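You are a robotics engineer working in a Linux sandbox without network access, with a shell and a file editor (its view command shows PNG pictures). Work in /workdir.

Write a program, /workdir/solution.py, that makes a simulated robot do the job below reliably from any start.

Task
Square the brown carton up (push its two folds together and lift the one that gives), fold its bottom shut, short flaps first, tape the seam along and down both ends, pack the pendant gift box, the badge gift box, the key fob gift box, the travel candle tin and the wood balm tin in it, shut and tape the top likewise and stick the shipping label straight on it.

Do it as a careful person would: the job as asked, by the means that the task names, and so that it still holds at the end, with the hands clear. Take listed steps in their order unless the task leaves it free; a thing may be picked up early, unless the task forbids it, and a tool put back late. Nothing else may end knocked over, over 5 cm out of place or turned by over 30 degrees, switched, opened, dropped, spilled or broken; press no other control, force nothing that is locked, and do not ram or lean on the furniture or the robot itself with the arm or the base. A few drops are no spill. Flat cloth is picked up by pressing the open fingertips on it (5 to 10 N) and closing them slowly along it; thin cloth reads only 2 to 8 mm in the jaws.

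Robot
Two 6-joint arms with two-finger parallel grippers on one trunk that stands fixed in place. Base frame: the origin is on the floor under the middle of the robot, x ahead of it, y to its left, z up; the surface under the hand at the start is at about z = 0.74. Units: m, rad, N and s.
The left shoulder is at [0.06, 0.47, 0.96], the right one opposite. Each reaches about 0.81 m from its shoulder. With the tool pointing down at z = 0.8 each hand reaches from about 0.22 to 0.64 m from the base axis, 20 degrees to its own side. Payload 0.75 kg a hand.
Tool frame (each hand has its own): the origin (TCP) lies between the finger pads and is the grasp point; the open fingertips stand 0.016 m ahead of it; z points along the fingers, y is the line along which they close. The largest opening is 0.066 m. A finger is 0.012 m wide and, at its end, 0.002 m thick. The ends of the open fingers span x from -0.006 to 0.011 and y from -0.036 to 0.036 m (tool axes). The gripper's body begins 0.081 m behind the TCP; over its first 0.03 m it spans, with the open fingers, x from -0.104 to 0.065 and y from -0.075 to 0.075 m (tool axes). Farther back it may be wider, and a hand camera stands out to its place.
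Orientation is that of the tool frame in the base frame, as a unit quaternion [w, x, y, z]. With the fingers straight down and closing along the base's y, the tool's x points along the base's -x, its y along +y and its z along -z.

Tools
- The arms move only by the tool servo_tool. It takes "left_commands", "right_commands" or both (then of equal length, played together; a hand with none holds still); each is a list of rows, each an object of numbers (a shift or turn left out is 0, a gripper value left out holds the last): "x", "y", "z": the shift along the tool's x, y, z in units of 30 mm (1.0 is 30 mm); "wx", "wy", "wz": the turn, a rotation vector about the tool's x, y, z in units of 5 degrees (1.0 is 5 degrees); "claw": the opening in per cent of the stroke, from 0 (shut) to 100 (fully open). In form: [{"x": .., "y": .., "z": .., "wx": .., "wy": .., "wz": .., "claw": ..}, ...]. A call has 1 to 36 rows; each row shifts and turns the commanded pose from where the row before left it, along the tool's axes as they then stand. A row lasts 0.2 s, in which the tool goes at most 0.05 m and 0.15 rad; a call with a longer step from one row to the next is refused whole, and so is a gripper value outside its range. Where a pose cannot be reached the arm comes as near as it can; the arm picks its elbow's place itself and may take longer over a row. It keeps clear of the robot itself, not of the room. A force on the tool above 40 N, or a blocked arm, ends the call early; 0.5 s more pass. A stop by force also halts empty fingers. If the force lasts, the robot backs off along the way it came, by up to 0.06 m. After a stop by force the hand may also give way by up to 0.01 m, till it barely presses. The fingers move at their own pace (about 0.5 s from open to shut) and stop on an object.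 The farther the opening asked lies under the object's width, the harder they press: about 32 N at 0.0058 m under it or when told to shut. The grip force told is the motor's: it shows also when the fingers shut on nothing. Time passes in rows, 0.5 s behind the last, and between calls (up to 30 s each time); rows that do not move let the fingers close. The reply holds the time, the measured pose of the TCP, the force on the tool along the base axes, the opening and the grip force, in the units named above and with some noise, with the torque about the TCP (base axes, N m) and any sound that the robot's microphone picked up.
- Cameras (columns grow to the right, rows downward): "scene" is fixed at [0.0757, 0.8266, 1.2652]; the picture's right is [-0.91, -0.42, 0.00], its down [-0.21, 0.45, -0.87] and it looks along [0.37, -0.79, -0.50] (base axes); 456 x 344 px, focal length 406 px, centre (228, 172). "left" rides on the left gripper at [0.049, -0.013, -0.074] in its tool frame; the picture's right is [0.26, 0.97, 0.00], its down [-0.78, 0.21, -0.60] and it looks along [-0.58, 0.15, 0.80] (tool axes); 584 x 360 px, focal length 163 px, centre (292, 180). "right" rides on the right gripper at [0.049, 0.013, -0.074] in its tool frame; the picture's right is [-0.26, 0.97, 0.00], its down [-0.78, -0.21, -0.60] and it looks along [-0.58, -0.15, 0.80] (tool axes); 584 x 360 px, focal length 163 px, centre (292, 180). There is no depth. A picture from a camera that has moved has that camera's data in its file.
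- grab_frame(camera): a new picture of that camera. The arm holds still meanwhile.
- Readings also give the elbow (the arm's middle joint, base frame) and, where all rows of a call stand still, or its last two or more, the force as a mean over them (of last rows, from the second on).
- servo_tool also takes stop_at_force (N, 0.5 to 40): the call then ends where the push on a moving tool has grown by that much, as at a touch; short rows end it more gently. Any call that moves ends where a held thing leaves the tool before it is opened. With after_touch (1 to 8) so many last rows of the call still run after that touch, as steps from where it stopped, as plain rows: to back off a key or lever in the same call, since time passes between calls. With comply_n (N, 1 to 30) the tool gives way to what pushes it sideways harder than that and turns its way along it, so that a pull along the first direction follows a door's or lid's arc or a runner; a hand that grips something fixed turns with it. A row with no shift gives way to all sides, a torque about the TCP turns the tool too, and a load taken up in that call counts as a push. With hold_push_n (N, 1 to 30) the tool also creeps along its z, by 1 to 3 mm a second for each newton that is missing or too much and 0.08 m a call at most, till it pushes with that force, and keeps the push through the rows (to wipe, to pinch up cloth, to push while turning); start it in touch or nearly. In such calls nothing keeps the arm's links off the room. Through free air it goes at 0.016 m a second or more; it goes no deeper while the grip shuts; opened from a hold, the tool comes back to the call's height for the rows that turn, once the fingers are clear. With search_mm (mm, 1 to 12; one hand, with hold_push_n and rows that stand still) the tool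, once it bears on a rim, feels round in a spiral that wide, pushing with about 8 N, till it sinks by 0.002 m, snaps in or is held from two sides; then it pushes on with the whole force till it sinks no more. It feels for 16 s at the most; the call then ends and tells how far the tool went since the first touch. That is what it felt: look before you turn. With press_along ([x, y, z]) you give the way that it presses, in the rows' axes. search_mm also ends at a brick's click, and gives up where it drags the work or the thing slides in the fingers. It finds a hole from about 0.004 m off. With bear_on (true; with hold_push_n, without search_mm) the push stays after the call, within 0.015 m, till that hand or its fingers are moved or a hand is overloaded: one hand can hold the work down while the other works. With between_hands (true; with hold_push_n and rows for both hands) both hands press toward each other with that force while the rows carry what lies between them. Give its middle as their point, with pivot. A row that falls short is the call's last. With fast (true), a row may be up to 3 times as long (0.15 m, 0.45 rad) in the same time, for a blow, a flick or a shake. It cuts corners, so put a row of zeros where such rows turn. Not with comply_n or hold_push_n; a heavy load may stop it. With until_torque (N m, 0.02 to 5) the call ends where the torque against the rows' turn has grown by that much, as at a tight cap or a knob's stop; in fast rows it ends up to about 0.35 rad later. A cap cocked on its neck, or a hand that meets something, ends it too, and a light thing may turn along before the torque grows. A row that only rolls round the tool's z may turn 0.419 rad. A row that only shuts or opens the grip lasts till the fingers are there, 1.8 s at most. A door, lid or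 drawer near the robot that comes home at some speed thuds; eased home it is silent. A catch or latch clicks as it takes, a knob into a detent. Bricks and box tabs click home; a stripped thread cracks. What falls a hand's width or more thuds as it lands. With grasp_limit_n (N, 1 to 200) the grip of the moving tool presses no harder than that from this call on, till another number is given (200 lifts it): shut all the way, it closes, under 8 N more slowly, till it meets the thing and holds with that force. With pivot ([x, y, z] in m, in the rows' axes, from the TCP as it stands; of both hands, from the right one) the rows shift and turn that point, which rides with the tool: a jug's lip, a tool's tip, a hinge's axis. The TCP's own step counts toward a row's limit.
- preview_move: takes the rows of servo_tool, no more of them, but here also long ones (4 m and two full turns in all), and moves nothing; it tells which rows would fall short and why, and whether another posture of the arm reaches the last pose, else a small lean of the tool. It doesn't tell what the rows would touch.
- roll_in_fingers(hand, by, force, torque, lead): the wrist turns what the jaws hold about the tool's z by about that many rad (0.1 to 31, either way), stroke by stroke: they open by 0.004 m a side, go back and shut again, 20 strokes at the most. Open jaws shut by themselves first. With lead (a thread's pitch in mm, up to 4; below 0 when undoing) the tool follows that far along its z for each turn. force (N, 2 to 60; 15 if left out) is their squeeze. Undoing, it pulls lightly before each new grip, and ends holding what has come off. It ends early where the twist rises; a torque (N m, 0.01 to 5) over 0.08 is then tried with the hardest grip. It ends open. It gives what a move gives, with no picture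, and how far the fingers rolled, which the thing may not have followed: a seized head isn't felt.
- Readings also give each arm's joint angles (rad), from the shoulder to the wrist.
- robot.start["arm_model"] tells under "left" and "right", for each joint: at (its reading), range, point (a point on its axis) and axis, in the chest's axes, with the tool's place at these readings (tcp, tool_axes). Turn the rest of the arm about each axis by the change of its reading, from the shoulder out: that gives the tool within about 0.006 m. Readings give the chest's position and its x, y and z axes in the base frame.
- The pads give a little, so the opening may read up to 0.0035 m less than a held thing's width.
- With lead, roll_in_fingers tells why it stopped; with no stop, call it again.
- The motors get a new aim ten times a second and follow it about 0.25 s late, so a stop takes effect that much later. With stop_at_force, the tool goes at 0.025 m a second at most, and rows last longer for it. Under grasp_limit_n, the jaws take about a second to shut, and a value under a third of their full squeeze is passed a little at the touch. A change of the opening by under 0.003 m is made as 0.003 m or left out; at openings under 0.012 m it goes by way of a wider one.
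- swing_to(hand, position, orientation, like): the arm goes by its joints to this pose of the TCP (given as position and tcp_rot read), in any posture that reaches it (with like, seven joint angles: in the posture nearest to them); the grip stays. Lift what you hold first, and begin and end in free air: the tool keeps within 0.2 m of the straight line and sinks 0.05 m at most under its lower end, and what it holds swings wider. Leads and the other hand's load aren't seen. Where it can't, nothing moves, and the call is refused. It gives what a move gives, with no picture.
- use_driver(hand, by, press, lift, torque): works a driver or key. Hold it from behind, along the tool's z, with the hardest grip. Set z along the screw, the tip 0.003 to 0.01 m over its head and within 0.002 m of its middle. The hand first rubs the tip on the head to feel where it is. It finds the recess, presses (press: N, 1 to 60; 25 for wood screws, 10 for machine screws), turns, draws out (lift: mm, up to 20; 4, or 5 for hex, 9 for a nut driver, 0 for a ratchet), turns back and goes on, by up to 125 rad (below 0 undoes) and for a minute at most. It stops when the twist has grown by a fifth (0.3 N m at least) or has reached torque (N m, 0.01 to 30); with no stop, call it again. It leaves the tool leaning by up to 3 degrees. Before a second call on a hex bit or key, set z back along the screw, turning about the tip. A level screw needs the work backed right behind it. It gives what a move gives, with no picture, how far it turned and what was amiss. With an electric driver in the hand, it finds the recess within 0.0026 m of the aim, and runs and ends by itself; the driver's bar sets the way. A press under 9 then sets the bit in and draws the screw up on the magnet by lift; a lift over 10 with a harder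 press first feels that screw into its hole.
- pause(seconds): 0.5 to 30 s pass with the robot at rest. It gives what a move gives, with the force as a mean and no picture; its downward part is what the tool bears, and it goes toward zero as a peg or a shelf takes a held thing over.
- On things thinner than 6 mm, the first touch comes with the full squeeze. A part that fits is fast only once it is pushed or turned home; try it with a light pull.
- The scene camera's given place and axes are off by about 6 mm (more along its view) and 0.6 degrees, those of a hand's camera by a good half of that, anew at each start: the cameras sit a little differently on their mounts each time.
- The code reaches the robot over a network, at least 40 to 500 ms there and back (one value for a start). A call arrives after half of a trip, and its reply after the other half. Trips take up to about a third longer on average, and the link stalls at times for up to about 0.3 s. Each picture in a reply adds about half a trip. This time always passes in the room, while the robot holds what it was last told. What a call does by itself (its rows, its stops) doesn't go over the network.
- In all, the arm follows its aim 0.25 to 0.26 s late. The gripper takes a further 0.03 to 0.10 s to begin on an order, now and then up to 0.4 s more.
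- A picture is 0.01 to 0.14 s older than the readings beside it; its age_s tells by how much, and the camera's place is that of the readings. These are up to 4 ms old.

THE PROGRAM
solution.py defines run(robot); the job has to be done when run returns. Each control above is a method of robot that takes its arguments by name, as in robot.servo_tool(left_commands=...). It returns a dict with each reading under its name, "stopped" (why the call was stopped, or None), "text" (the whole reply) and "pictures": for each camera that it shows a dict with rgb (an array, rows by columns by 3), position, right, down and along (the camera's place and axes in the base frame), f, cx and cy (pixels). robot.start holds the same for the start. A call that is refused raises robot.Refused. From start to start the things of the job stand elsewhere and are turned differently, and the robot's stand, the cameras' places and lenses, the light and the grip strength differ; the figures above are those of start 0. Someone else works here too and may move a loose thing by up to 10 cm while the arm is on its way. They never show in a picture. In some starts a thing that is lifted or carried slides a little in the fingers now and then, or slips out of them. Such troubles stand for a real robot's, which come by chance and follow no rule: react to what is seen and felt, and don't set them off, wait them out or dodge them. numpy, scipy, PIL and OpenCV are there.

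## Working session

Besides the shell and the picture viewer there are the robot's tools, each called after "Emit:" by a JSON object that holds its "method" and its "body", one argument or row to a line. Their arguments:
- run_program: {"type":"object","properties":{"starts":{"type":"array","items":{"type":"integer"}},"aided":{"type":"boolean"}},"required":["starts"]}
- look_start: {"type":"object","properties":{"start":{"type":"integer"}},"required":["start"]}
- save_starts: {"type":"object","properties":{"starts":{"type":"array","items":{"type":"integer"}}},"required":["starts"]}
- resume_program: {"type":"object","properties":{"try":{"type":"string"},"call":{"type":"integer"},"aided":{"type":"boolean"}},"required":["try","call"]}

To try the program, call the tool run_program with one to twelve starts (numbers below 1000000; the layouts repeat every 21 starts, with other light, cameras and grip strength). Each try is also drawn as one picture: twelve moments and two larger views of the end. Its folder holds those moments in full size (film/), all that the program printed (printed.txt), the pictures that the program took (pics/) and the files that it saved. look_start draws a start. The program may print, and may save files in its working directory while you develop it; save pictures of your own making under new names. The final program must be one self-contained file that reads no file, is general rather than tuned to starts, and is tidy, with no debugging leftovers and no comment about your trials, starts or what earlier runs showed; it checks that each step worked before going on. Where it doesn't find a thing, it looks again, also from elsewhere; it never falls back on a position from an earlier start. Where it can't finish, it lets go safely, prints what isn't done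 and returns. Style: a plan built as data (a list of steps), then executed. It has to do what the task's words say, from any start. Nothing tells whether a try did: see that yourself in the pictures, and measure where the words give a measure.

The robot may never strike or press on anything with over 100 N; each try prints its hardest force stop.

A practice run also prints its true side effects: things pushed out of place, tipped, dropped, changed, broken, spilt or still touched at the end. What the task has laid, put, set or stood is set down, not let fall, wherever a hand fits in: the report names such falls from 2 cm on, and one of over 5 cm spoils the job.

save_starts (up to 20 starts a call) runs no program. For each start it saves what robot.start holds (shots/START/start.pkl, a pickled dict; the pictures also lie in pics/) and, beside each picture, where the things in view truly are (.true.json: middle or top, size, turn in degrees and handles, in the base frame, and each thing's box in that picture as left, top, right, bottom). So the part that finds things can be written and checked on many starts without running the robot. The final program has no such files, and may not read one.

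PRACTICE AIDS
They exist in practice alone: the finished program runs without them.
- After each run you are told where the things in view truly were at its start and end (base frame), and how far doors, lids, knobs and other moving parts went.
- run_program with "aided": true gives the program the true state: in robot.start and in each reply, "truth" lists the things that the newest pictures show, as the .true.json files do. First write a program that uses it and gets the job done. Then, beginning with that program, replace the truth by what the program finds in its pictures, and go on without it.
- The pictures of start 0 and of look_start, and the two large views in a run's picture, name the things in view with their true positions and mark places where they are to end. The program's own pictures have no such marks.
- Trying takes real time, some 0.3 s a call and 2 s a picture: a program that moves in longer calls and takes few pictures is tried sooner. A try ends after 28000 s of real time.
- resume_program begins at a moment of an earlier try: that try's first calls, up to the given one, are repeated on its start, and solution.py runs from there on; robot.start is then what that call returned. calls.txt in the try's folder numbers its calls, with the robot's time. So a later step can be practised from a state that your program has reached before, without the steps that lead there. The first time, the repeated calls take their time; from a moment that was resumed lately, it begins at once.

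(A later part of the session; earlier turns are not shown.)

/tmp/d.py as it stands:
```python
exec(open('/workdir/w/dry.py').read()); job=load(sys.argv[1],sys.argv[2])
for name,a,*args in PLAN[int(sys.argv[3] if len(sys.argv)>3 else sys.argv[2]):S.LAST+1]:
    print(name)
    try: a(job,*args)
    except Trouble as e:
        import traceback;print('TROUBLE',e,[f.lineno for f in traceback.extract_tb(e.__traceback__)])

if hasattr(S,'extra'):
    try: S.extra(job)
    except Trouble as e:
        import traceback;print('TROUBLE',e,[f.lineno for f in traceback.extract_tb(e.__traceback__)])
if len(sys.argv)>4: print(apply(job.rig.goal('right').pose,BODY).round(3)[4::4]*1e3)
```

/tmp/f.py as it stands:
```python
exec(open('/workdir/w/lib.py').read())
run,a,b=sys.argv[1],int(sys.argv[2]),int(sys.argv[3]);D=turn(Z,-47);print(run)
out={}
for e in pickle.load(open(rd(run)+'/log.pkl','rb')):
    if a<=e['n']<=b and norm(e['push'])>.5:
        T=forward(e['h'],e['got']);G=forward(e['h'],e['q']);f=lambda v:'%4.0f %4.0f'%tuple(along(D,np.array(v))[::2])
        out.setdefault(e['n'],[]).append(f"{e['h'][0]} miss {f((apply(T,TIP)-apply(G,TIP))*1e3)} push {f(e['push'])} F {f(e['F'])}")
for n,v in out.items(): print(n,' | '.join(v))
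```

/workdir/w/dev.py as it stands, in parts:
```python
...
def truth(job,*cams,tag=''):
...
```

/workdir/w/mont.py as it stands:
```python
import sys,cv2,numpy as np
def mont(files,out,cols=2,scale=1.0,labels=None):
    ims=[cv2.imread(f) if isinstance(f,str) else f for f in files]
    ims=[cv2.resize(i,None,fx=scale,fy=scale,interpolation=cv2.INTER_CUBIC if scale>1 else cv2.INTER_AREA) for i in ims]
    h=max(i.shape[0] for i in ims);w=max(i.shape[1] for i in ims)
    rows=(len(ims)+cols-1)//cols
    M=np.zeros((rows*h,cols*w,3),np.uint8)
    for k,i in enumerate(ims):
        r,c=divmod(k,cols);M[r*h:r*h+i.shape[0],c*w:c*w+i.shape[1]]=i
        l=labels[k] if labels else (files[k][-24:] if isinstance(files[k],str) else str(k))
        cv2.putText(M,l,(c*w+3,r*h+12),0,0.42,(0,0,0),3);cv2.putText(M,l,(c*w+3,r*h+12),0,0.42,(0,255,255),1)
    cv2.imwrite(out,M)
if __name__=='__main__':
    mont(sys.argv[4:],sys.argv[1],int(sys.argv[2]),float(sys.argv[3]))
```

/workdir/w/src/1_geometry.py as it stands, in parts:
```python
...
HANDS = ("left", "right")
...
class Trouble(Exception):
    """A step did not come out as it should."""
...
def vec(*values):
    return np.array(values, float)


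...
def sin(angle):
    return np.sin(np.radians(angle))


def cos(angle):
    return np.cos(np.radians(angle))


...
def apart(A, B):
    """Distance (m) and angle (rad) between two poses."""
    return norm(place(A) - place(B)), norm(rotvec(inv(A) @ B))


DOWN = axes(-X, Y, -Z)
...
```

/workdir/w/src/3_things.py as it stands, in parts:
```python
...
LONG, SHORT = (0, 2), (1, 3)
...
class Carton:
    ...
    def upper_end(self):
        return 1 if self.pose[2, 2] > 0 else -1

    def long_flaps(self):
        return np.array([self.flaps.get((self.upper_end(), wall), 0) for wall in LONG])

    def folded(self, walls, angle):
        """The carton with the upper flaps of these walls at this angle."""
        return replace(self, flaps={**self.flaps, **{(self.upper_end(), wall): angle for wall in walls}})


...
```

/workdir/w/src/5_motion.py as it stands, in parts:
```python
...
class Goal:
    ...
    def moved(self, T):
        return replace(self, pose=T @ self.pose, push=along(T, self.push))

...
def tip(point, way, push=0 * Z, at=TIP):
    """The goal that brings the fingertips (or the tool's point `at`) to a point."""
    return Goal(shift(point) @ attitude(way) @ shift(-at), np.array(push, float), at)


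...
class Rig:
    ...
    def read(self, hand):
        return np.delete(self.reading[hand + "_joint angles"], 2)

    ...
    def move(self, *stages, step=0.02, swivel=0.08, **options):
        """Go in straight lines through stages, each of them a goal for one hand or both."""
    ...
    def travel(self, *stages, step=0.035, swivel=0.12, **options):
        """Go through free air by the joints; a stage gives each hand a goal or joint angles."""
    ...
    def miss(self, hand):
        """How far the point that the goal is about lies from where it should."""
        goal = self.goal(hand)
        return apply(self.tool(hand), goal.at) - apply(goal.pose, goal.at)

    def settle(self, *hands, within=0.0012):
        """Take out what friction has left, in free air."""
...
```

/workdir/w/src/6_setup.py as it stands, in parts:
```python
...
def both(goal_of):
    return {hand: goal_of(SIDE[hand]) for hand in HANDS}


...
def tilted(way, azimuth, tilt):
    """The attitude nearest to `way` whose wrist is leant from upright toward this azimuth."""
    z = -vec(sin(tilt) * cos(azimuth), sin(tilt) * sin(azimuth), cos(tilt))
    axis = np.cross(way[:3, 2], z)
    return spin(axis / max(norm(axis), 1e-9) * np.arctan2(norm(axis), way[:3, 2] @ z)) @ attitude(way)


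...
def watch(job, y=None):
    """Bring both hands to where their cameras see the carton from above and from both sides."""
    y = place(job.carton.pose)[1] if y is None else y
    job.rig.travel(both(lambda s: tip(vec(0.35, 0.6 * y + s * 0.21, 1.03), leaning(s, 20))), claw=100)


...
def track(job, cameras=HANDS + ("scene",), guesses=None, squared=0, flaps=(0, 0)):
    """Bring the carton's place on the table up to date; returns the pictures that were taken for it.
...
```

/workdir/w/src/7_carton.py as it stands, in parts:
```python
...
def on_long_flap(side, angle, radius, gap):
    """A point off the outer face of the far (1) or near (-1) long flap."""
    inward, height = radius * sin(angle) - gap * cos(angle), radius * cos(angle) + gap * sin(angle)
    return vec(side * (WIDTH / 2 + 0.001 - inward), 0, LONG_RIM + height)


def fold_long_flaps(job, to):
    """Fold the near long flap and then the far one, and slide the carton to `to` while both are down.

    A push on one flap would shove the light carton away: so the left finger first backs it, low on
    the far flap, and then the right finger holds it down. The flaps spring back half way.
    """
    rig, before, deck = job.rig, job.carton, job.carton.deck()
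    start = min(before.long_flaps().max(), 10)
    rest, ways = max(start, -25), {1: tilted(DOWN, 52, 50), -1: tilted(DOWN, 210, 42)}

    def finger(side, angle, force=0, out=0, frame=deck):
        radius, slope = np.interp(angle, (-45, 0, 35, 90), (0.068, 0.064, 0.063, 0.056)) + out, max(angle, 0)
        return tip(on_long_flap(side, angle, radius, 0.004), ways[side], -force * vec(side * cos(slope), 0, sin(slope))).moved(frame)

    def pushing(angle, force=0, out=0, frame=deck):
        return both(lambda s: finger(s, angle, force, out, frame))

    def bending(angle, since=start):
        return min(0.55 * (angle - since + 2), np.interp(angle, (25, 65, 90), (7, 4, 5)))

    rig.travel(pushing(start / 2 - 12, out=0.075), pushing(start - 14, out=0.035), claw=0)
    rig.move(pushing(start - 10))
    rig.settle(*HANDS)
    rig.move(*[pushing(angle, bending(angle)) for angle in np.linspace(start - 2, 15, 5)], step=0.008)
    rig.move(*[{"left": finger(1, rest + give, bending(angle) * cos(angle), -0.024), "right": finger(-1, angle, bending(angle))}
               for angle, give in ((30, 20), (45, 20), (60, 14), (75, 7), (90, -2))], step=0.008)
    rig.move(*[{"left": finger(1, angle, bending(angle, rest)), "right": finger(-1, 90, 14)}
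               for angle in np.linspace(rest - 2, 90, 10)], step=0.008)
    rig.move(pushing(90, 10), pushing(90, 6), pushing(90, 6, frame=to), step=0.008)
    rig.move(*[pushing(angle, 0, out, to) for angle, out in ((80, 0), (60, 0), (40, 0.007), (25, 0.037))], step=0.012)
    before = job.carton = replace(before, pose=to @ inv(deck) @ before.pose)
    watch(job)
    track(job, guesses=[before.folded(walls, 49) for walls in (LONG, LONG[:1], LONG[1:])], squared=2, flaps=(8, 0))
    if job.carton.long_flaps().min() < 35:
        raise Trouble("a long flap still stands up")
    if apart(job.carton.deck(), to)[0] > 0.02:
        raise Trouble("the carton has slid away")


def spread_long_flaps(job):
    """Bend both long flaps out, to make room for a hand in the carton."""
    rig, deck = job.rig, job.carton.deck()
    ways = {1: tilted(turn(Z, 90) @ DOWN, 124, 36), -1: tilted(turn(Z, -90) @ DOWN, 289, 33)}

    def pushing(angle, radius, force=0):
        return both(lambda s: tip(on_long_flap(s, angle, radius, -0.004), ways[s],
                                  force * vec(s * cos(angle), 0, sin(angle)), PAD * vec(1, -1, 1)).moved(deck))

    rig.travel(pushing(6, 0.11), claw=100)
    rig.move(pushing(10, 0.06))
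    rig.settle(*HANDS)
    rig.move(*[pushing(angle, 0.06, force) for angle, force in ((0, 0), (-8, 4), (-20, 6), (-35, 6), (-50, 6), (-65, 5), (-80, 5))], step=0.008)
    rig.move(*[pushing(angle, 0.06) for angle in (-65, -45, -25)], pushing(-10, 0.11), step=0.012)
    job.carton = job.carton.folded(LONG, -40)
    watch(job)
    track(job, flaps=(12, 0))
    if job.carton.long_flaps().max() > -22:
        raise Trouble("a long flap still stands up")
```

```bash
cd /workdir; cat w/src/1_geometry.py w/src/3_things.py; cat w/mk.py; cat w/dev.py
```

```text
"""Set a flat carton up, pack five things in it, tape it shut and label it.

The job is the list PLAN at the end of this file. Lengths are in m, forces in N, poses are
4 x 4 matrices in the base frame, and angles are in degrees except for joint angles.
"""
from contextlib import suppress
from dataclasses import dataclass, field, replace
from functools import partial
from itertools import product

import cv2
import numpy as np
from numpy.linalg import inv, norm
from scipy.spatial.transform import Rotation

X, Y, Z = np.eye(3)
HANDS = ("left", "right")
SIDE = {"left": 1, "right": -1}
TABLE = 0.74


class Trouble(Exception):
    """A step did not come out as it should."""


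class Blocked(Trouble):
    """A move was stopped on its way."""


# ---------------------------------------------------------------- geometry

def vec(*values):
    return np.array(values, float)


def unit(v):
    return v / norm(v)


def sin(angle):
    return np.sin(np.radians(angle))


def cos(angle):
    return np.cos(np.radians(angle))


def wrap(angle, period=360):
    return (angle + period / 2) % period - period / 2


def heading(v):
    return np.degrees(np.arctan2(v[1], v[0]))


def shift(*p):
    T = np.eye(4)
    T[:3, 3] = p if len(p) == 3 else p[0]
    return T


def spin(w):
    """The turn by a rotation vector (rad)."""
    T = np.eye(4)
    T[:3, :3] = cv2.Rodrigues(np.asarray(w, float))[0]
    return T


def turn(axis, angle):
    return spin(axis * np.radians(angle))


def turn_about(point, axis, angle):
    return shift(point) @ turn(axis, angle) @ shift(-point)


def axes(x, y, z):
    T = np.eye(4)
    T[:3, :3] = np.column_stack([x, y, z])
    return T


def pointing(z, x):
    """Axes with this z, and with their x as near as can be to this x."""
    z = unit(z)
    x = unit(x - z * (x @ z))
    return axes(x, np.cross(z, x), z)


def place(T):
    return T[:3, 3].copy()


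def attitude(T):
    return shift(-place(T)) @ T


def apply(T, points):
    return points @ T[:3, :3].T + T[:3, 3]


def along(T, v):
    return T[:3, :3] @ v


def rotvec(T):
    return Rotation.from_matrix(T[:3, :3]).as_rotvec()


def nudge(x):
    """The pose made of a shift and a rotation vector."""
    return shift(x[:3]) @ spin(x[3:6])


def slide(T, x):
    """T shifted on the table by x[0] and x[1] and turned by x[2] about its own middle."""
    return shift(x[0], x[1], 0) @ turn_about(place(T), Z, x[2]) @ T


def blend(A, B, t):
    return shift((1 - t) * place(A) + t * place(B)) @ attitude(A) @ spin(t * rotvec(inv(A) @ B))


def apart(A, B):
    """Distance (m) and angle (rad) between two poses."""
    return norm(place(A) - place(B)), norm(rotvec(inv(A) @ B))


DOWN = axes(-X, Y, -Z)


# ---------------------------------------------------------------- kinematics

SHOULDER = {"left": vec(0.06, 0.47, 0.96), "right": vec(0.06, -0.47, 0.96)}
JOINT_SIGN = {"left": vec(-1, 1, 1, -1, 1, -1), "right": np.ones(6)}
JOINT_LOW = vec(-3.054, -1.815, 0.035, -3.054, -1.833, -3.054)
JOINT_HIGH = vec(3.054, 1.222, 3.107, 3.054, 2.199, 3.054)
UPPER_ARM, FOREARM, HAND = vec(0.06, 0, 0.3), 0.3, 0.2
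FLANGE = axes(-Z, Y, X)


def chain(hand, q):
    """The tool's pose, and a point on each joint's axis with that axis."""
    T, points, lines = shift(SHOULDER[hand]), [], []
    links = (0 * X, UPPER_ARM, X * FOREARM, 0 * X, 0 * X, X * HAND)
    angles = q * JOINT_SIGN[hand] - vec(0, 0, np.pi / 2, 0, 0, 0)
    for axis, angle, link, sign in zip((Z, Y, Y, X, Y, X), angles, links, JOINT_SIGN[hand]):
        points.append(T[:3, 3])
        lines.append(along(T, axis) * sign)
        T = T @ spin(axis * angle) @ shift(link)
    return T @ FLANGE, np.array(points), np.array(lines)


def forward(hand, q):
    return chain(hand, q)[0]


def inverse(hand, T, near):
    """The joint angles for a tool pose, with the wrist bent the same way as in `near`."""
    wrist = apply(T, -Z * HAND) - SHOULDER[hand]
    upper, lean = norm(UPPER_ARM), np.arctan2(UPPER_ARM[0], UPPER_ARM[2])
    bend = np.arccos(np.clip((wrist @ wrist - upper**2 - FOREARM**2) / (2 * upper * FOREARM), -1, 0.97))
    dip = np.arctan2(-wrist[2], norm(wrist[:2]))
    pitch = dip - np.arctan2(FOREARM * np.sin(bend), upper + FOREARM * np.cos(bend))
    yaw = np.arctan2(wrist[1], wrist[0])
    M = inv(spin(Z * yaw) @ spin(Y * (pitch + bend))) @ T @ inv(FLANGE)
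    s = 1 if near[4] > 0 else -1
    return JOINT_SIGN[hand] * vec(
        yaw, pitch + np.pi / 2 - lean, bend + lean, np.arctan2(s * M[1, 0], -s * M[2, 0]),
        s * np.arccos(np.clip(M[0, 0], -1, 1)), np.arctan2(s * M[0, 1], s * M[0, 2]))


def torques(hand, q, point, force):
    """The joint torques that a force at a point of the tool frame makes."""
    T, points, lines = chain(hand, q)
    return np.cross(lines, apply(T, point) - points) @ force


# ---------------------------------------------------------------- the things

# The carton's frame lies in its middle: x along the seam, y across it, z from bottom to top.
LENGTH, WIDTH, HEIGHT, BOARD, FLAP = 0.22, 0.15, 0.101, 0.0035, 0.075
LYING = axes(Y, Z, X)
LONG, SHORT = (0, 2), (1, 3)


@dataclass
class Carton:
    pose: np.ndarray
    squared: float = 2
    flaps: dict = field(default_factory=dict)

    def boards(self):
        """Corners of the walls and flaps; flaps maps (end, wall) to the angle it is folded in by."""
        rise = WIDTH * vec(-cos(self.squared), sin(self.squared), 0)
        ring = [vec(-LENGTH / 2, -WIDTH / 2, 0), vec(LENGTH / 2, -WIDTH / 2, 0)]
        ring += [ring[1] + rise, ring[0] + rise]
        boards = []
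        for wall in range(4):
            a, b = ring[wall], ring[(wall + 1) % 4]
            half, short = norm(b - a) / 2, wall % 2
            T = self.pose @ shift((a + b) / 2) @ turn(Z, heading(b - a))
            thick = (-BOARD / 2, BOARD / 2) if short else (-BOARD + 0.0005, 0.0005)
            hinge, inset = (0.0475, 0.004) if short else (0.051, 0.0035)
            boards.append(apply(T, block((-half, half), thick, (-HEIGHT / 2, HEIGHT / 2))))
            for end in (-1, 1):
                F = T @ shift(0, sum(thick) / 2, end * hinge) @ turn(X, -end * self.flaps.get((end, wall), 0))
                boards.append(apply(F, block((inset - half, half - inset), (-BOARD / 2, BOARD / 2), (0, end * FLAP))))
        return boards

    def corners(self):
        return np.vstack(self.boards())

    def deck(self):
        """Level axes in the carton's middle, with y along the seam and to the robot's left."""
        return shift(apply(self.pose, -X * WIDTH / 2 * cos(self.squared))) @ turn(Z, heading(self.pose[:3, 0]) - 90)

    def upper_end(self):
        return 1 if self.pose[2, 2] > 0 else -1

    def long_flaps(self):
        return np.array([self.flaps.get((self.upper_end(), wall), 0) for wall in LONG])

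    def folded(self, walls, angle):
        """The carton with the upper flaps of these walls at this angle."""
        return replace(self, flaps={**self.flaps, **{(self.upper_end(), wall): angle for wall in walls}})


CARTON = Shape("card", [(board, CUBE_EDGES) for board in Carton(np.eye(4)).boards()])
FLAT_MIDDLE = shift(-WIDTH / 2, -WIDTH / 2 - 0.003, 0)
FLAT = Shape("card", [(board, CUBE_EDGES) for board in Carton(LYING @ inv(FLAT_MIDDLE)).boards()])
FLAT_YAWS = range(-75, 76, 3)


def flat_carton(on_table):
    """The flat carton with the middle of its outline at this pose."""
    return Carton(on_table @ LYING @ inv(FLAT_MIDDLE))


@dataclass
class Thing:
    """Something that lies on the table; its frame is `height` above it."""
    name: str
    shapes: list
    height: float
    yaws: range
    width: float = 0
    symmetry: int = 360

    def outline(self, pose):
        return np.vstack([shape.points(apply(pose, shape.corners)) for shape in self.shapes])

    def match(self, view, pose):
        """How well the thing fits the picture near this pose, from 0 to 1, and where it fits best."""
        result = fit_world([view], self.shapes, lambda x: slide(pose, x), (0.02, 0.02, 10), reaches=(12, 12, 8, 6, 4, 4))
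        return result.share * (result.hits >= 12), slide(pose, result.x)

    def shows(self, view, pose):
        """Whether the thing's colour fills its outline at this pose."""
        shape = self.shapes[0]
        mask = shape.draw(view, view.local(apply(pose, shape.corners)))
        print('   shows %.2f' % ((COLOURS[shape.colour](view.u, view.v, view.bright) * mask).sum() / (mask.sum() + 1)), end='')
        return (COLOURS[shape.colour](view.u, view.v, view.bright) * mask).sum() > 0.25 * mask.sum()

    def find(self, view, expected=None):
        """The thing's pose, or None if it is not in sight."""
        share, pose = (0, None) if expected is None else self.match(view, expected)
        if share < 0.7:
            rough = spot([view], self.shapes, self.height, self.yaws)
            share, pose = max([(share, pose)] + [self.match(view, slide(rough, (0, 0, yaw))) for yaw in (0, 25, -25, 90)],
                              key=lambda pair: pair[0])
        return pose if share > 0.55 else None


def gift_box(name, colour, *size):
    parts = [box(*[(-side / 2, side / 2) for side in size])]
    return Thing(name, [Shape(colour, parts, 0.004)], size[2] / 2, range(-90, 90, 10), size[1], 90 if size[0] == size[1] else 180)


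def tin(name, colour, radius, height):
    """A tin is known by the coloured disc on its lid."""
    return Thing(name, [Shape(colour, [drum(0, 0, radius - 0.0027, (height / 2,))], 0.004)], height / 2, range(1), 2 * radius, 20)


PENDANT = gift_box("pendant gift box", "teal", 0.06, 0.045, 0.026)
BADGE = gift_box("badge gift box", "yellow", 0.052, 0.052, 0.032)
KEY_FOB = gift_box("key fob gift box", "purple", 0.075, 0.046, 0.022)
CANDLE = tin("travel candle tin", "pink", 0.025, 0.038)
BALM = tin("wood balm tin", "green", 0.0225, 0.024)

# The tape gun's frame lies in the middle of its handle: x toward the roller, y toward the roll.
HANDLE = prism([(a * y, a * z) for a in (1, -1) for y, z in ((0.01, -0.012), (0.01, 0.012), (0.006, 0.016), (-0.006, 0.016))],
               (-0.058, 0.07))
HUB = vec(0.129, 0.026, 0)
HANDLE_AND_HUB = Shape("red", [(np.roll(HANDLE[0], 1, 1), HANDLE[1]), drum(*HUB[:2], 0.0365, (0.0245,))], 0.003)
TAPE_ROLL = Shape("orange", [drum(*HUB[:2], 0.053, (-0.024, 0.024))])
GUN = Thing("red tape gun", [HANDLE_AND_HUB, TAPE_ROLL], 0.029, range(-180, 180, 6))
ROLLER, ROLLER_RADIUS = vec(0.2335, -0.032, 0), 0.013
GUN_WEIGHT, GUN_BALANCE = 4.5, vec(0.115, 0.015, 0)

# The label's frame lies in its middle, with y from its free end toward the back of the feeder.
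LABEL_HALF = vec(0.038, 0.057)
PAPER = Shape("white", [prism(LABEL_HALF * vec((1, 1), (-1, 1), (-1, -1), (1, -1)), (0,))], 0.004)
FEEDER = Shape("slate", [box((-0.058, 0.058), (-0.023, 0.083), (-0.073, -0.002))], 0.012)
LABEL = Thing("shipping label", [PAPER, FEEDER], 0.075, range(-170, -9, 10))
THINGS = (PENDANT, BADGE, KEY_FOB, CANDLE, BALM, GUN, LABEL)


def fingertip(side):
    tip = block((-0.002, 0.0083), side * vec(0.0334, 0.0337), (0.0158,))
    root = block((-0.0073, 0.0143), side * vec(0.0336, 0.047), (-0.014,))
    return np.vstack([tip, root]), [(0, 1), (0, 2), (1, 3), (2, 3), (0, 4), (1, 5), (2, 6), (3, 7)]


OPEN_FINGERS = Shape("dark", [fingertip(1), fingertip(-1)], step=0.002)

"""mk.py LAST [run state first] < extra"""
import sys,glob,zlib,base64,pickle,os
src=''.join(open(f).read() for f in sorted(glob.glob('/workdir/w/src/*.py')))
if sys.argv[1]=='final': open('/workdir/solution.py','w').write(src);sys.exit()
last=int(sys.argv[1]);state='';first=0
if len(sys.argv)>2:
    d=f'/workdir/runs/{sys.argv[2]}';b=open(f'{d}/state_{sys.argv[3]}.pkl','rb').read();state=base64.b64encode(zlib.compress(b)).decode()
    first=int(sys.argv[4] if len(sys.argv)>4 else sys.argv[3]) if (len(sys.argv)>4 or sys.argv[3].isdigit()) else 99;print('resume',os.path.basename(d),'call',pickle.loads(b)[0])
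extra='' if sys.stdin.isatty() else sys.stdin.read()
s=src+open('/workdir/w/dev.py').read()+f'STATE={state!r};FIRST={first};LAST={last}\n'+extra
compile(s,'s','exec');open('/workdir/solution.py','w').write(s)

# ======== development tail
import pickle, base64, zlib, traceback
np.set_printoptions(suppress=True,linewidth=200,precision=1)
class Spy:
    def __init__(s,r,n=0): s.r=r;s.n=n;s.start=r.start;s.Refused=r.Refused;s.T={};s.seen=[];s.log=[];s.packed=set()
    def __getattr__(s,k):
        def f(**a):
            s.n+=1
            o=getattr(s.r,k)(**a)
            for l in o['text'].splitlines():
                if l.startswith('heard') and HEAR: print('    #',s.n,l)
                elif 'short' in l or 'meet' in l: print('    #',s.n,'TEXT',l[:200])
            if o.get('stopped'): print('    #',s.n,'STOP',o['stopped'][11:85])
            for t in o.get('truth') or ():
                p=s.T.get(t['name'])
                if p and t['name'] not in s.packed and 'carton' not in t['name'] and 'leaflet' not in t['name'] and t['centre'][2]<p['centre'][2]+.003>t['centre'][2]-.003>p['centre'][2]-.006 and (t['centre'][2]<.765 or 'feeder' in t['name']) and norm(np.subtract(p['centre'],t['centre']))>.006: print('    # MOVED',t['name'][:9],p['n'],I(p['centre']),p['yaw'],'->',s.n,I(t['centre']),t['yaw'])
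            if o.get('truth'): s.seen=o['truth'];s.T.update({t['name']:dict(t,n=s.n) for t in o['truth']})
            return o
        return f
HEAR=False
_play=Rig.play
def play(self,tracks,claw=None,**o):
    _play(self,tracks,claw,**o)
    for h in tracks:
        a=self.arms[h];self.robot.log.append(dict(n=self.robot.n,h=h,q=a.q,got=self.joints(h),slack=a.slack,trim=a.trim.copy(),push=a.goal.push,w=a.weight,F=self.reading[h+'_wrist_force'],gap=round(self.gap(h)*1e3,1),gf=self.reading[h+'_grip_force'],truth={t['name']:t for t in self.robot.seen if 'flap' not in t['name']},sent=inverse(h,a.sent,a.q)+a.offset))
Rig.play=play
_look=Rig.look
def look(self,c):
    v=_look(self,c);v.n=self.robot.n;VIEWS.append(dict(n=v.n,camera=c,pose=v.pose,white=v.white,focal=v.focal,centre=v.centre,truth=self.robot.seen,tool={h:self.tool(h) for h in HANDS},gap={h:self.gap(h) for h in HANDS},rgb=v.rgb));return v
Rig.look=look;VIEWS=[]
PARTS={'':(0,-.076,0),'back wall':(0,.076,0),'left wall':(.11,0,0),'right wall':(-.11,0,0)}
for e,s_ in(('bottom',-1),('top',1)): PARTS.update({f'front {e} flap':(0,-.076,s_*.051),f'back {e} flap':(0,.076,s_*.051),f'left {e} flap':(.11,0,s_*.047),f'right {e} flap':(-.11,0,s_*.047)})
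def st(job,tag=''):
    r=job.rig;print('  ',r.robot.n,tag,*[f"{h[0]} miss {r.miss(h)*1e3} {np.degrees(rotvec(r.tool(h)@inv(r.goal(h).pose)))} F {np.array(r.reading[h+'_wrist_force'])} g{r.gap(h)*1e3:.0f}" for h in HANDS])
def truth(job,*cams,tag=''):
    r=job.rig;n0=r.robot.n
    for c in cams: r.look(c)
    T={k:t for k,t in r.robot.T.items() if t['n']>(n0 if cams else n0-4)};o=[];P=[];Q=[];wall=None
    for n,t in T.items():
        k=n[13:]
        if n.startswith('brown carton') and k in PARTS:
            P.append(PARTS[k]);Q.append(t['pivot'] if 'flap' in k else t['centre'])
            if 'flap' in k and abs(t['now'])>1.5: o.append(''.join(w[0] for w in k.split()[:2])+' %.0f'%t['now'])
            if 'wall' in k: wall=t['now'] if 'back' not in k else 180-t['now']
    s=''
    if wall is not None and wall>80 and wall<100 and len(P)>2:
        P,Q=np.array(P),np.array(Q);M=np.eye(4);M[:3,:3]=Rotation.align_vectors(Q-Q.mean(0),P-P.mean(0))[0].as_matrix();M[:3,3]=Q.mean(0)-M[:3,:3]@P.mean(0);job.true=M
        s=f'c {I(place(M))} y{heading(M[:3,0])-90:.0f}'
        if job.carton: s+=f' e {I(place(inv(Carton(M,90).deck())@job.carton.deck()))} {wrap(heading(job.carton.pose[:3,0])-heading(M[:3,0])):.1f}'
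    elif 'brown carton' in T:
        t=T['brown carton'];s=f"front {t['centre']} yaw {t['yaw']+90} tilt {t['tilt']}"
        if job.carton: s+=f" est {apply(job.carton.pose,vec(0,-.076,0))*1e3} {heading(job.carton.pose[:3,0])-90:.1f} {job.carton.squared:.0f}"
    print(' >>',r.robot.n,tag,s,'w',wall,*[a for a in o if not a.endswith((' 90',' 97',' 98'))])
def I(v): return ','.join('%.0f'%(a*1e3) for a in v)
def gun(job,*cams,tag=''):
    from scipy.optimize import least_squares
    r=job.rig
    for c in cams: r.look(c)
    t=r.robot.T.get('red tape gun')
    if not t or t['n']<r.robot.n-2: print('   no gun');return
    est=r.tool('right')@job.gun_in_tool;c,h=np.array(t['centre']),np.array(t['handles'][0])
    def res(w):
        G=spin(w)@attitude(est);return np.r_[(along(G,vec(.0938,.0169,0))-(c-h))*1000,np.degrees(np.arccos(np.clip(G[2,2],-1,1)))-t['tilt'],w*2]
    G=shift(h)@spin(least_squares(res,np.zeros(3)).x)@attitude(est);D=inv(Carton(job.true,90).deck() if hasattr(job,'true') else job.carton.deck());L=D@G
    print('   G',r.robot.n,tag,'at',I(apply(L,ROLLER)-Z*TOP),'e-t',I(apply(D@est,ROLLER)-apply(L,ROLLER)),'t%.0f l%.0f y%.0f'%(np.degrees(np.arctan2(-L[1,0],-L[2,0])),np.degrees(np.arcsin(L[2,2])),np.degrees(np.arcsin(L[1,2]))),'miss',I(along(D,r.miss('right'))),'F',I(along(D,np.array(r.reading['right_wrist_force']))/1e3),'g%.1f'%(r.gap('right')*1e3))
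    job.truegun=G
def item(job,thing,hand):
    t=job.rig.robot.T.get(thing.name);job.rig.robot.packed.add(thing.name)
    if not t or t['n']<job.rig.robot.n: print('     not seen');return
    c=np.array(t['centre']);tool=job.rig.tool(hand)
    print(' I',thing.name[:5],'t',t['tilt'],I(apply(inv(Carton(job.true,90).deck()),c)) if hasattr(job,'true') else '',end='')
def checkpoint(job,name):
    r=job.rig;spy=r.robot;r.robot=None;rd=r.reading;r.reading={k:v for k,v in rd.items() if k.startswith(HANDS)}
    d={k:v for k,v in vars(job).items()}
    pickle.dump((spy.n,pack(d)),open(f'state_{name}.pkl','wb'));r.robot=spy
def pack(o):
    if isinstance(o,dict): return {k:pack(v) for k,v in o.items()}
    if isinstance(o,(list,tuple)): return type(o)(pack(v) for v in o)
    if type(o).__name__ in globals() and hasattr(o,'__dict__') and not isinstance(o,type): return {'__c':type(o).__name__,**pack(vars(o))}
    return o
def unpack(o):
    if isinstance(o,dict):
        d={k:unpack(v) for k,v in o.items() if k!='__c'}
        if '__c' not in o: return d
        x=object.__new__(globals()[o['__c']]);vars(x).update(d);return x
    if isinstance(o,(list,tuple)): return type(o)(unpack(v) for v in o)
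    return o
def run(robot):
    if STATE:
        n,d=pickle.loads(zlib.decompress(base64.b64decode(STATE)));job=object.__new__(Job);vars(job).update(FRESH());vars(job).update(unpack(d));job.rig.robot=Spy(robot,n)
    else: job=Job(Spy(robot))
    try:
        for number,step in list(enumerate(PLAN))[FIRST:LAST+1]:
            if not carry_out(job,*step): print('GAVE UP');break
            print(f' [{number}]',end='');checkpoint(job,number+1)
            if AFTER and number in (1,2,3,8,14,15,19): truth(job)
        if 'extra' in globals(): extra(job)
    except Exception as e: print('FAILED at call',job.rig.robot.n,type(e).__name__,e,[f'{f.name}:{f.lineno}' for f in traceback.extract_tb(e.__traceback__)[1:]]);truth(job,'scene')
    pickle.dump(job.rig.robot.log,open('log.pkl','wb'));pickle.dump(VIEWS,open('views.pkl','wb'))
def failed(job,e):
    print('   FAILED at call',job.rig.robot.n,[f'{f.name}:{f.lineno}' for f in traceback.extract_tb(e.__traceback__)[1:]]);truth(job,'scene')
def FRESH(): return dict(put_back={},places={},gun_in_tool=None,gun_home=None)
AFTER=True

def lab(job,*cams,tag=''):
    r=job.rig
    for c in cams: r.look(c)
    t,f=r.robot.T.get('shipping label'),r.robot.T.get('label feeder')
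    print('   L',r.robot.n,tag,*([I(t['centre']),'yaw',t['yaw'],'tilt',t['tilt'],'size',I(t['size']),'z',I(t['foot_top_z'])] if t and t['n']>r.robot.n-len(cams) else ['unseen']),'feeder',*([I(f['centre']),f['yaw']] if f else []),'tip',I(apply(r.tool('left'),TIP)),'miss',I(r.miss('left')),'F',I(np.array(r.reading['left_wrist_force'])/1e3),'g%.1f'%(r.gap('left')*1e3))
```

```bash
cd /workdir; ls runs | tail -20; ls runs/104_start12 runs/104_start12/film; cat runs/104_start12/printed.txt | head -40; sed -n 105,135p runs/104_start12/calls.txt | cut -c1-150; cat w/lib.py
```

```text
100_start22
100_start3
100_start31
100_start9
101_start9
102_start11
102_start12
102_start22
102_start3
102_start31
102_start9
103_start22
104_start12
104_start22
104_start42
104_start43
104_start44
104_start45
104_start50
104_start9
runs/104_start12:
calls.txt
film
film.png
log.pkl
pics
printed.txt
solution.py
state_1.pkl
state_2.pkl
state_3.pkl
state_4.pkl
views.pkl

runs/104_start12/film:
00_0s.png
01_27s.png
02_57s.png
03_75s.png
04_92s.png
05_118s.png
06_142s.png
07_174s.png
08_219s.png
09_231s.png
10_269s.png
11_305s.png
 [0] m1.03 m1.01 h8.2 span 3 m0.94 [1] >> 80  front [0.413, -0.012, 0.742] yaw -3.0 tilt 0 est [412.3 -15.4 742. ] -3.2 77 w 77.6
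 z3,2 m0.96 [2] >> 95  c 383,4,866 y-0 e -0,-4,-0 -0.5 w 90.3
 m0.93 [3] >> 114  c 411,-81,866 y46 e -2,-2,-0 0.2 w 88.5 lb 95
 m0.92Could not fold the bottom's long flaps: a long flap still stands up.
   FAILED at call 128 ['fold_long_flaps:1217']
 >> 129  c 368,-122,866 y46 e -1,-2,-0 0.6 w 87.4 lb 95 fb 52 bb 6
 m0.97 m0.95Could not fold the bottom's long flaps: a long flap still stands up.
   FAILED at call 155 ['fold_long_flaps:1217']
 >> 156  c 346,-144,866 y49 e -2,-2,-0 0.7 w 87.4 lb 95 fb 53 bb 6
 m1.02 m0.96Could not fold the bottom's long flaps: a long flap still stands up.
   FAILED at call 182 ['fold_long_flaps:1217']
 >> 183  c 341,-143,866 y57 e -2,-2,-0 0.9 w 87.4 lb 95 fb 53 bb 6
GAVE UP
105 180.7 s servo_tool
106 182.1 s servo_tool
107 186.8 s servo_tool
108 188.2 s servo_tool
109 190.0 s servo_tool
110 192.9 s servo_tool
111 195.3 s servo_tool
112 195.5 s grab_frame
113 195.7 s grab_frame
114 196.0 s grab_frame
115 199.1 s servo_tool
116 200.3 s servo_tool
117 201.2 s servo_tool
118 202.0 s servo_tool
119 202.9 s servo_tool
120 204.8 s servo_tool
121 208.0 s servo_tool
122 213.1 s servo_tool
123 214.4 s servo_tool
124 216.8 s servo_tool
125 219.3 s servo_tool
126 219.5 s grab_frame
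127 219.7 s grab_frame
128 219.9 s grab_frame
129 220.5 s grab_frame
130 221.4 s swing_to
131 222.3 s servo_tool
132 223.2 s servo_tool
133 224.6 s swing_to
134 225.4 s swing_to
135 226.3 s servo_tool
import glob,pickle,time,sys,os
for f in sorted(glob.glob('/workdir/w/src/*.py')): exec(compile(open(f).read(),f,'exec'))
np.set_printoptions(suppress=True,linewidth=200,precision=2)
sys.path.insert(0,'/workdir/w')
from mont import mont
def j6(q): return np.array([q[i] for i in(0,1,3,4,5,6)])
def mkview(pic,cam,white,joints=None):
    v=View(pic,white);v.camera=cam
    if cam!='scene': v.joints=inverse(cam,v.told@inv(MOUNT[cam]),joints) if 0 else joints;v.in_tool=inv(forward(cam,joints))@v.told
    return v
def overlay(v,shape,C,edge=None,scale=1):
    im=cv2.resize(v.rgb[...,::-1],None,fx=scale,fy=scale,interpolation=cv2.INTER_CUBIC)
    P=shape.points(C)
    for p in v.pixel(P[P[:,2]>.015]): cv2.circle(im,tuple(np.clip((p+.5)*scale,-9,9999).astype(int).tolist()),0,(255,0,0))
    if edge is not None:
        for p in edge: cv2.circle(im,tuple(((p+.5)*scale).astype(int).tolist()),1,(0,255,0))
    return im
BODY=np.vstack([block((-.002,.008),(-.035,.035),(.016,)),block((-.02,.02),(-.078,.078),(-.071,-.096)),block((.04,.062),(-.03,.03),(-.071,-.091)),block((-.115,0),(-.02,.02),(-.094,-.139)),block((-.03,.03),(-.03,.03),(-.2,))])
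def loadviews(run):
    out=[]
    for d in pickle.load(open(rd(run)+'/views.pkl','rb')):
        P=d['pose'];v=View(dict(rgb=d['rgb'],position=P[:3,3],right=P[:3,0],down=P[:3,1],along=P[:3,2],f=d['focal'],cx=d['centre'][0]+.5,cy=d['centre'][1]+.5),d['white'])
        v.camera=d['camera'];v.n=d['n'];v.truth={t['name']:t for t in d['truth']};v.tool=d['tool'];v.gap=d['gap'];out.append(v)
    return out
def rectify(v,T,xs,ys,res=.0005,grid=.02,gamma=.8):
    us=np.arange(*xs,res);ws=np.arange(ys[1],ys[0],-res);U,W=np.meshgrid(us,ws)
    uv=v.pixel(v.local(apply(T,np.dstack([U,W,0*U])))).astype(np.float32)
    im=cv2.remap((255*(v.rgb[...,::-1]/255.)**gamma).astype(np.uint8),uv[...,0],uv[...,1],cv2.INTER_CUBIC)
    for u in np.arange(np.ceil(xs[0]/grid)*grid,xs[1]-res,grid):
        i=int((u-xs[0])/res);im[::5,i]=(255,0,0);cv2.putText(im,'%d'%round(u*1000),(i-12,25),0,.35,(0,0,0),1)
    for w in np.arange(np.ceil(ys[0]/grid)*grid,ys[1],grid):
        i=min(int((ys[1]-w)/res),len(ws)-1);im[i,::5]=(255,0,0);cv2.putText(im,'%d'%round(w*1000),(0,i),0,.35,(0,0,0),1)
    return im
def rd(run):
    p=f'/workdir/runs/{run}'.rstrip('/')
    return p if os.path.isdir(p) else glob.glob(p+'*')[0]
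```

```bash
cd /workdir; cat runs/102_start12/printed.txt | head -40; for r in 102_start12 102_start11 102_start9 102_start31 102_start3; do python3 w/mk.py 4 $r 4 </dev/null; python3 w/mk.py 4 $r 5 </dev/null; done 2>&1 | grep -v Trace | tail -12
```

```text
 [0] m1.03 m1.02 h8.6 span 2 m0.96 [1] >> 78  front [0.416, -0.011, 0.742] yaw 1.0 tilt 0 est [415.  -15.7 742. ] 0.5 78 w 78.1
 z0,2 m0.99 [2] >> 93  c 382,4,866 y1 e -1,-5,-0 -0.2 w 88.1
 m0.95 [3] >> 111  c 415,-74,866 y47 e -4,-2,-0 0.1 w 88.5
 m0.77 [4]    # 132 STOP row 2 (right hand): the force on the tool passed its limit at 41 N (the re
    # 135 STOP row 5 (right hand): the force on the tool passed its limit at 51 N (the re
    # 138 STOP row 4 (right hand): the force on the tool passed its limit at 50 N (the re
    # 141 STOP row 4 (right hand): the force on the tool passed its limit at 50 N (the re
Could not tape the bottom: stopped in row 4 (right hand): the force on the tool passed its limit at 50 N (the readings are from after the stop); the commanded pose is now the measured one.
   FAILED at call 143 ['tape:1467', 'lay_strip:1421', 'take_gun:1273', 'move:756', 'play:1791', 'play:743']
 >> 144  c 357,-131,866 y43 e 19,-2,-0 6.4 w 88.0 lb 102 fb 91 bb -13 rb 96
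 m0.53Could not tape the bottom: the carton does not look as it should.
   FAILED at call 162 ['track:906']
 >> 163  c 346,-129,866 y35 e 26,-7,-0 14.2 w 91.3 fb 53 bb -3 rb 96
 m0.55Could not tape the bottom: the carton does not look as it should.
   FAILED at call 175 ['track:906']
 >> 176  c 346,-129,866 y35 e 26,-7,-0 14.2 w 91.3 fb 53 bb -3 rb 96
GAVE UP
resume 102_start12 call 111
resume 102_start12 call 123
resume 102_start11 call 118
resume 102_start11 call 130
resume 102_start9 call 146
resume 102_start9 call 158
resume 102_start31 call 120
resume 102_start31 call 132
resume 102_start3 call 112
resume 102_start3 call 124
```

```bash
cd /workdir; python3 /tmp/f.py 102_start12 111 123; python3 /tmp/f.py 102_start11 118 130; python3 /tmp/f.py 102_start9 146 158;  python3 /tmp/f.py 102_start31 120 132; python3 /tmp/f.py 102_start3 112 124; python3 /tmp/f.py 104_start12 114 128;python3 /tmp/f.py 104_start9 114 170; ls runs/104_start12/pics | head -50
```

```text
102_start12
117 l miss   11   -5 push   -5   -4 F    7    5 | r miss    2   -0 push    5   -4 F  -10    2
118 l miss    3  -25 push   -0  -10 F    0    2 | r miss   -4  -12 push    0  -10 F    3    5
102_start11
124 l miss   11   -6 push   -5   -4 F    7    4 | r miss   -0    0 push    5   -4 F  -10    1
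125 l miss   -2   -5 push   -0  -10 F   -2   13 | r miss   -0   -1 push    0  -10 F    5   11
102_start9
152 l miss    2   -5 push   -5   -4 F    5    6 | r miss    0   -2 push    5   -4 F   -9    2
153 l miss   -3   -1 push   -0  -10 F   -0   14 | r miss    0   -0 push    0  -10 F   -1   15
102_start31
126 l miss    4   -3 push   -5   -4 F    6    5 | r miss   -0   -3 push    5   -4 F   -9    3
127 l miss   -1   -0 push   -0  -10 F   -1   14 | r miss    1   -0 push    0  -10 F    4   17
102_start3
118 l miss   -1   -5 push   -5   -4 F    5    4 | r miss    1   -0 push    5   -4 F   -9    3
119 l miss   -4    0 push   -0  -10 F   -1   18 | r miss    2    0 push    0  -10 F    3   14
104_start12
120 l miss    0   -6 push   -7   -2 F    6    3 | r miss   -1   -0 push    7   -2 F  -10    0
121 r miss   -1   -0 push    0   -5 F    3    7
122 l miss   51   -9 push   -0   -5 F    8    4 | r miss   -3   -1 push    0  -14 F   -3   22
123 l miss    1  -10 push   -0   -6 F   -1    1 | r miss   -3   -0 push    0   -6 F   -4    2
104_start9
120 l miss   -2   -2 push   -7   -2 F    7    3 | r miss   -0   -1 push    7   -2 F  -10    1
121 r miss    0    0 push    0   -5 F    2   10
122 l miss    4    1 push   -0   -5 F    1    9 | r miss   -1   -1 push    0  -14 F   -1   21
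123 l miss    5    0 push   -0   -6 F   -1    4 | r miss   -0    1 push    0   -6 F   -4    2
134 l miss   -1    1 push    0  -22 F   -1   30
157 r miss   -1   -6 push   -0    0 F    9   -6
165 r miss    0   -2 push   -0    0 F   10   -6
166 r miss    0   -3 push   -0    0 F    2   -8
167 r miss    0   -2 push   -0    0 F    2   -9
168 r miss    1   -1 push   -0    0 F    2   -7
169 r miss   -0   -2 push   -0    0 F    7   -4
000_left.json
000_left.png
000_right.json
000_right.png
000_scene.json
000_scene.png
003_scene.json
003_scene.png
005_left.json
005_left.png
008_left.json
008_left.png
011_left.json
011_left.png
013_left.json
013_left.png
016_left.json
016_left.png
018_left.json
018_left.png
022_right.json
022_right.png
025_right.json
025_right.png
028_right.json
028_right.png
030_right.json
030_right.png
033_right.json
033_right.png
035_right.json
035_right.png
039_left.json
039_left.png
042_right.json
042_right.png
046_left.json
046_left.png
050_right.json
050_right.png
054_left.json
054_left.png
055_right.json
055_right.png
056_scene.json
056_scene.png
063_left.json
063_left.png
064_right.json
064_right.png
```

View /workdir/runs/104_start12/film.png

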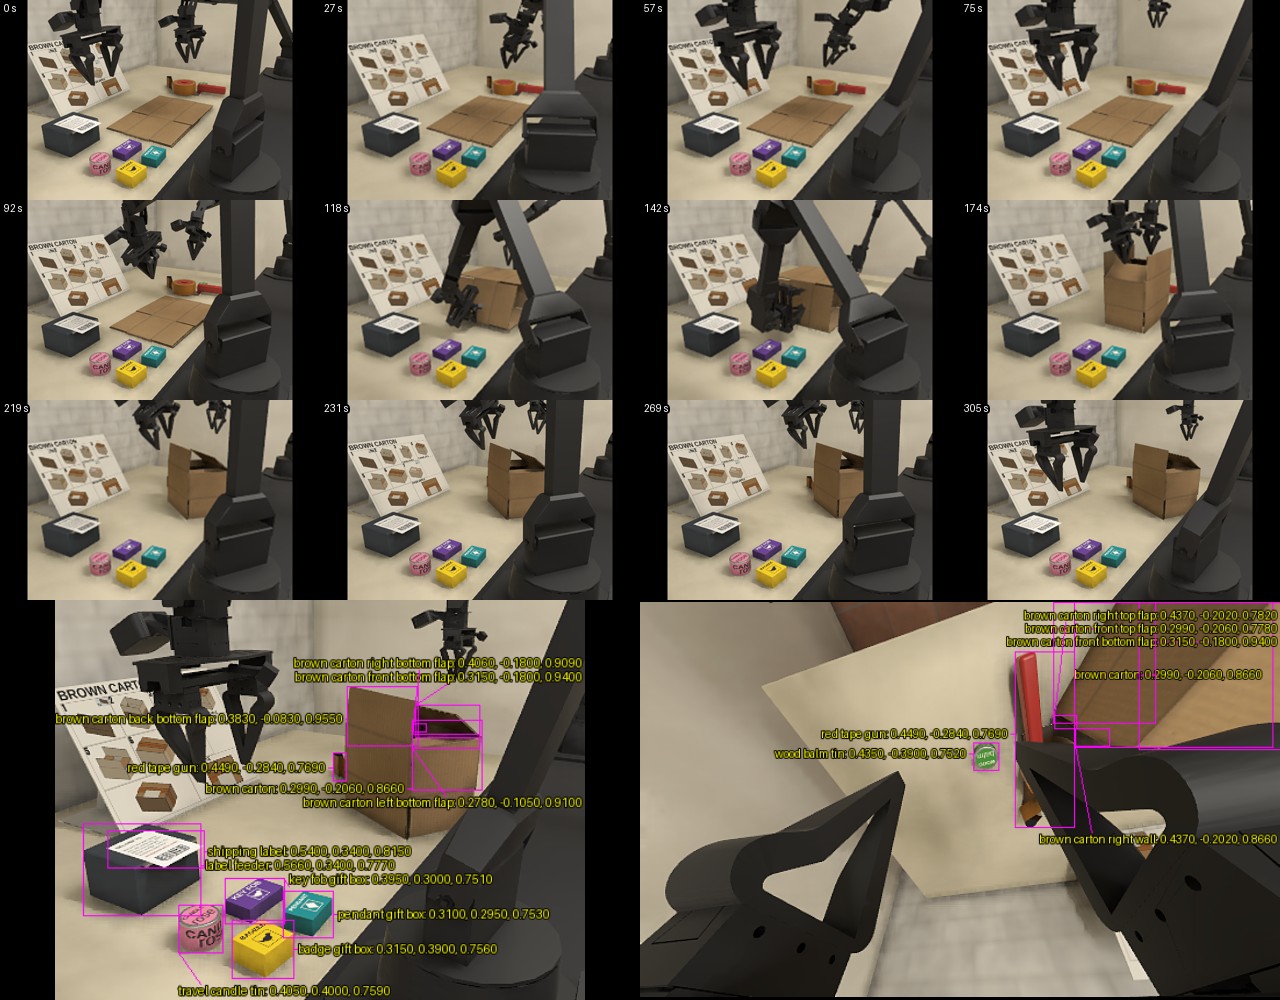

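```bash
cd /workdir; python3 - <<'E'
import re
p='w/src/7_carton.py';s=open(p).read()
a=s.index('def fold_long_flaps');b=s.index('def spread_long_flaps')
new='''def fold_long_flaps(job, to):
    """Fold the long flaps one after the other, and slide the carton to `to` while both are down.

    A push on one flap would shove the light carton away: so the other finger takes it up, first
    low on its own flap and then by holding the folded flap down. The flaps spring back half way.
    """
    rig, before, deck = job.rig, job.carton, job.carton.deck()
    rest = dict(zip((before.upper_end(), -before.upper_end()), before.long_flaps()))
    first = 1 if rest[1] > max(rest[-1], 25) else -1
    ways, across, extra = {1: tilted(DOWN, 52, 50), -1: tilted(DOWN, 210, 42)}, deck[:3, 0], 0

    def finger(side, angle, force=0, out=0, frame=deck, thrust=0):
        radius, slope = np.interp(angle, (-45, 0, 35, 90), (0.068, 0.064, 0.063, 0.056)) + out, max(angle, 0)
        push = -force * vec(side * cos(slope), 0, sin(slope)) - side * thrust * X
        return tip(on_long_flap(side, angle, radius, 0.004), ways[side], push).moved(frame)

    def pushing(angle, force=0, out=0, frame=deck):
        return both(lambda s: finger(s, angle, force, out, frame))

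    def resistance(side, angle):
        return np.clip(0.55 * (angle - rest[side]), 0, np.interp(angle, (25, 65, 90), (7, 4, 5)))

    def bend(goals):
        """The left arm is soft across the seam, so its push is made up until it keeps step."""
        nonlocal extra
        for _ in range(4):
            rig.move({**goals, "left": replace(goals["left"], push=goals["left"].push - extra * across)}, step=0.008)
            lag = rig.miss("left") @ across
            print(' %.0f' % (lag * 1e3), end='')
            extra = np.clip(extra + 150 * lag, -6, 9)
            if abs(lag) < 0.005:
                print('(%.1f z%.0f r%.0f)' % (extra, rig.miss("left")[2] * 1e3, rig.miss("right") @ across * 1e3), end='')
                return

    def fold(side, backing):
        for angle in (8, 15, 23, 32, 45, 60, 75, 90):
            force = resistance(side, angle)
            bend(both(lambda s: finger(s, angle, force) if s == side else backing(thrust=force * cos(angle))))
        print()

    start = {side: min(angle, 5) for side, angle in rest.items()}
    rig.travel(both(lambda s: finger(s, start[s] / 2 - 12, out=0.075)), both(lambda s: finger(s, start[s] - 14, out=0.035)), claw=0)
    rig.move(both(lambda s: finger(s, start[s] - 10)))
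    rig.settle(*HANDS)
    for angle in np.arange(min(start.values()), 0, 12):
        bend(both(lambda s: finger(s, angle, min(resistance(1, angle), resistance(-1, angle)))))
    print(' |', end='')
    low = partial(finger, -first, 6, out=-0.024)
    bend(both(lambda s: finger(s, 0, resistance(s, 0)) if s == first else low(thrust=resistance(first, 0))))
    fold(first, low)
    extra = 0
    bend(both(lambda s: finger(s, 90, 12) if s == first else finger(s, 0, resistance(s, 0))))
    fold(-first, partial(finger, first, 90, 12))
    rig.move(pushing(90, 10), pushing(90, 6), pushing(90, 6, frame=to), step=0.008)
    rig.move(*[pushing(angle, 0, out, to) for angle, out in ((80, 0), (60, 0), (40, 0.007), (25, 0.037))], step=0.012)
    before = job.carton = replace(before, pose=to @ inv(deck) @ before.pose)
    watch(job)
    track(job, guesses=[before.folded(walls, 49) for walls in (LONG, LONG[:1], LONG[1:])], squared=2, flaps=(8, 0))
    if job.carton.long_flaps().min() < 35:
        raise Trouble("a long flap still stands up")
    if apart(job.carton.deck(), to)[0] > 0.02:
        raise Trouble("the carton has slid away")


'''
open(p,'w').write(s[:a]+new+s[b:])
E
grep -n "^def both" -A6 w/src/6_setup.py; grep -n "^def track" -A45 w/src/6_setup.py; python3 /tmp/d.py 104_start9 4 2>&1 | tail -20 | cut -c1-250
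```

```text
22:def both(goal_of):
23-    return {hand: goal_of(SIDE[hand]) for hand in HANDS}
24-
25-
26-def leaning(side, tilt):
27-    """The tool pointing down, with its wrist leant out to this side."""
28-    return turn(X, -side * tilt) @ DOWN
80:def track(job, cameras=HANDS + ("scene",), guesses=None, squared=0, flaps=(0, 0)):
81-    """Bring the carton's place on the table up to date; returns the pictures that were taken for it.
82-
83-    `squared` and `flaps` tell how unsure the angles of its walls and of its upper long and short flaps are.
84-    """
85-    views, guesses = [job.rig.look(camera) for camera in cameras], guesses or [job.carton]
86-    best = (0, None)
87-    for (x, y), guess in product(sorted(product(np.linspace(-0.1, 0.1, 5), repeat=2), key=norm)[:21], guesses):
88-        found = match_carton(views, replace(guess, pose=shift(x, y, 0) @ guess.pose), squared, flaps)
89-        best = max(best, found, key=lambda pair: pair[0])
90-        if best[0] > 0.75 and guess is guesses[-1]:
91-            break
92-    print(' m%.2f' % best[0], end='')
93-    if best[0] < 0.58:
94-        raise Trouble("the carton does not look as it should")
95-    job.carton = best[1]
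96-    return views
97-
98-
99-def search(job, things, hands=HANDS):
100-    """Look from one place after another, till it is known where each of these things lies."""
101-    rig = job.rig
102-    for lookout, hand in product(LOOKOUTS, hands):
103-        missing = [thing for thing in things if job.places.get(thing.name) is None]
104-        if missing:
105-            rig.travel({hand: lookout}, claw=100)
106-            view = rig.look(hand)
107-            rig.travel({hand: REST})
108-            job.places.update({thing.name: thing.find(view) for thing in missing})
109-    for thing in things:
110-        if job.places[thing.name] is None:
111-            raise Trouble(f"the {thing.name} is not to be found")
112-
113-
114-def locate(job, thing, hands=HANDS):
115-    search(job, [thing], hands)
116-    return job.places[thing.name]
117-
118-
119-def approach(job, hand, thing, above):
120-    """Bring the hand to above(pose) of a thing that may have been moved; returns its pose."""
121-    for _ in range(6):
122-        pose = locate(job, thing, [hand])
123-        job.rig.travel({hand: above(pose)}, claw=100)
124-        found = job.places[thing.name] = thing.find(job.rig.look(hand), pose)
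125-        if found is not None and apart(found, pose)[0] < 0.012:
fold the bottom's long flaps
  line [1203] left 11 rows to [ 482.5    2.9 1022.2] q [0.67, 0.56, 1.11, 0.73, 0.9, 1.18] reach 0.559 phantom 32
  line [1209] hands 0.031
  line [1211] hands 0.031
  line [1212] hands 0.032
```

```bash
cd /workdir; python3 w/mk.py 4 <<'E'
def extra(job): truth(job,'scene')
E
```

```text
(no output)
```

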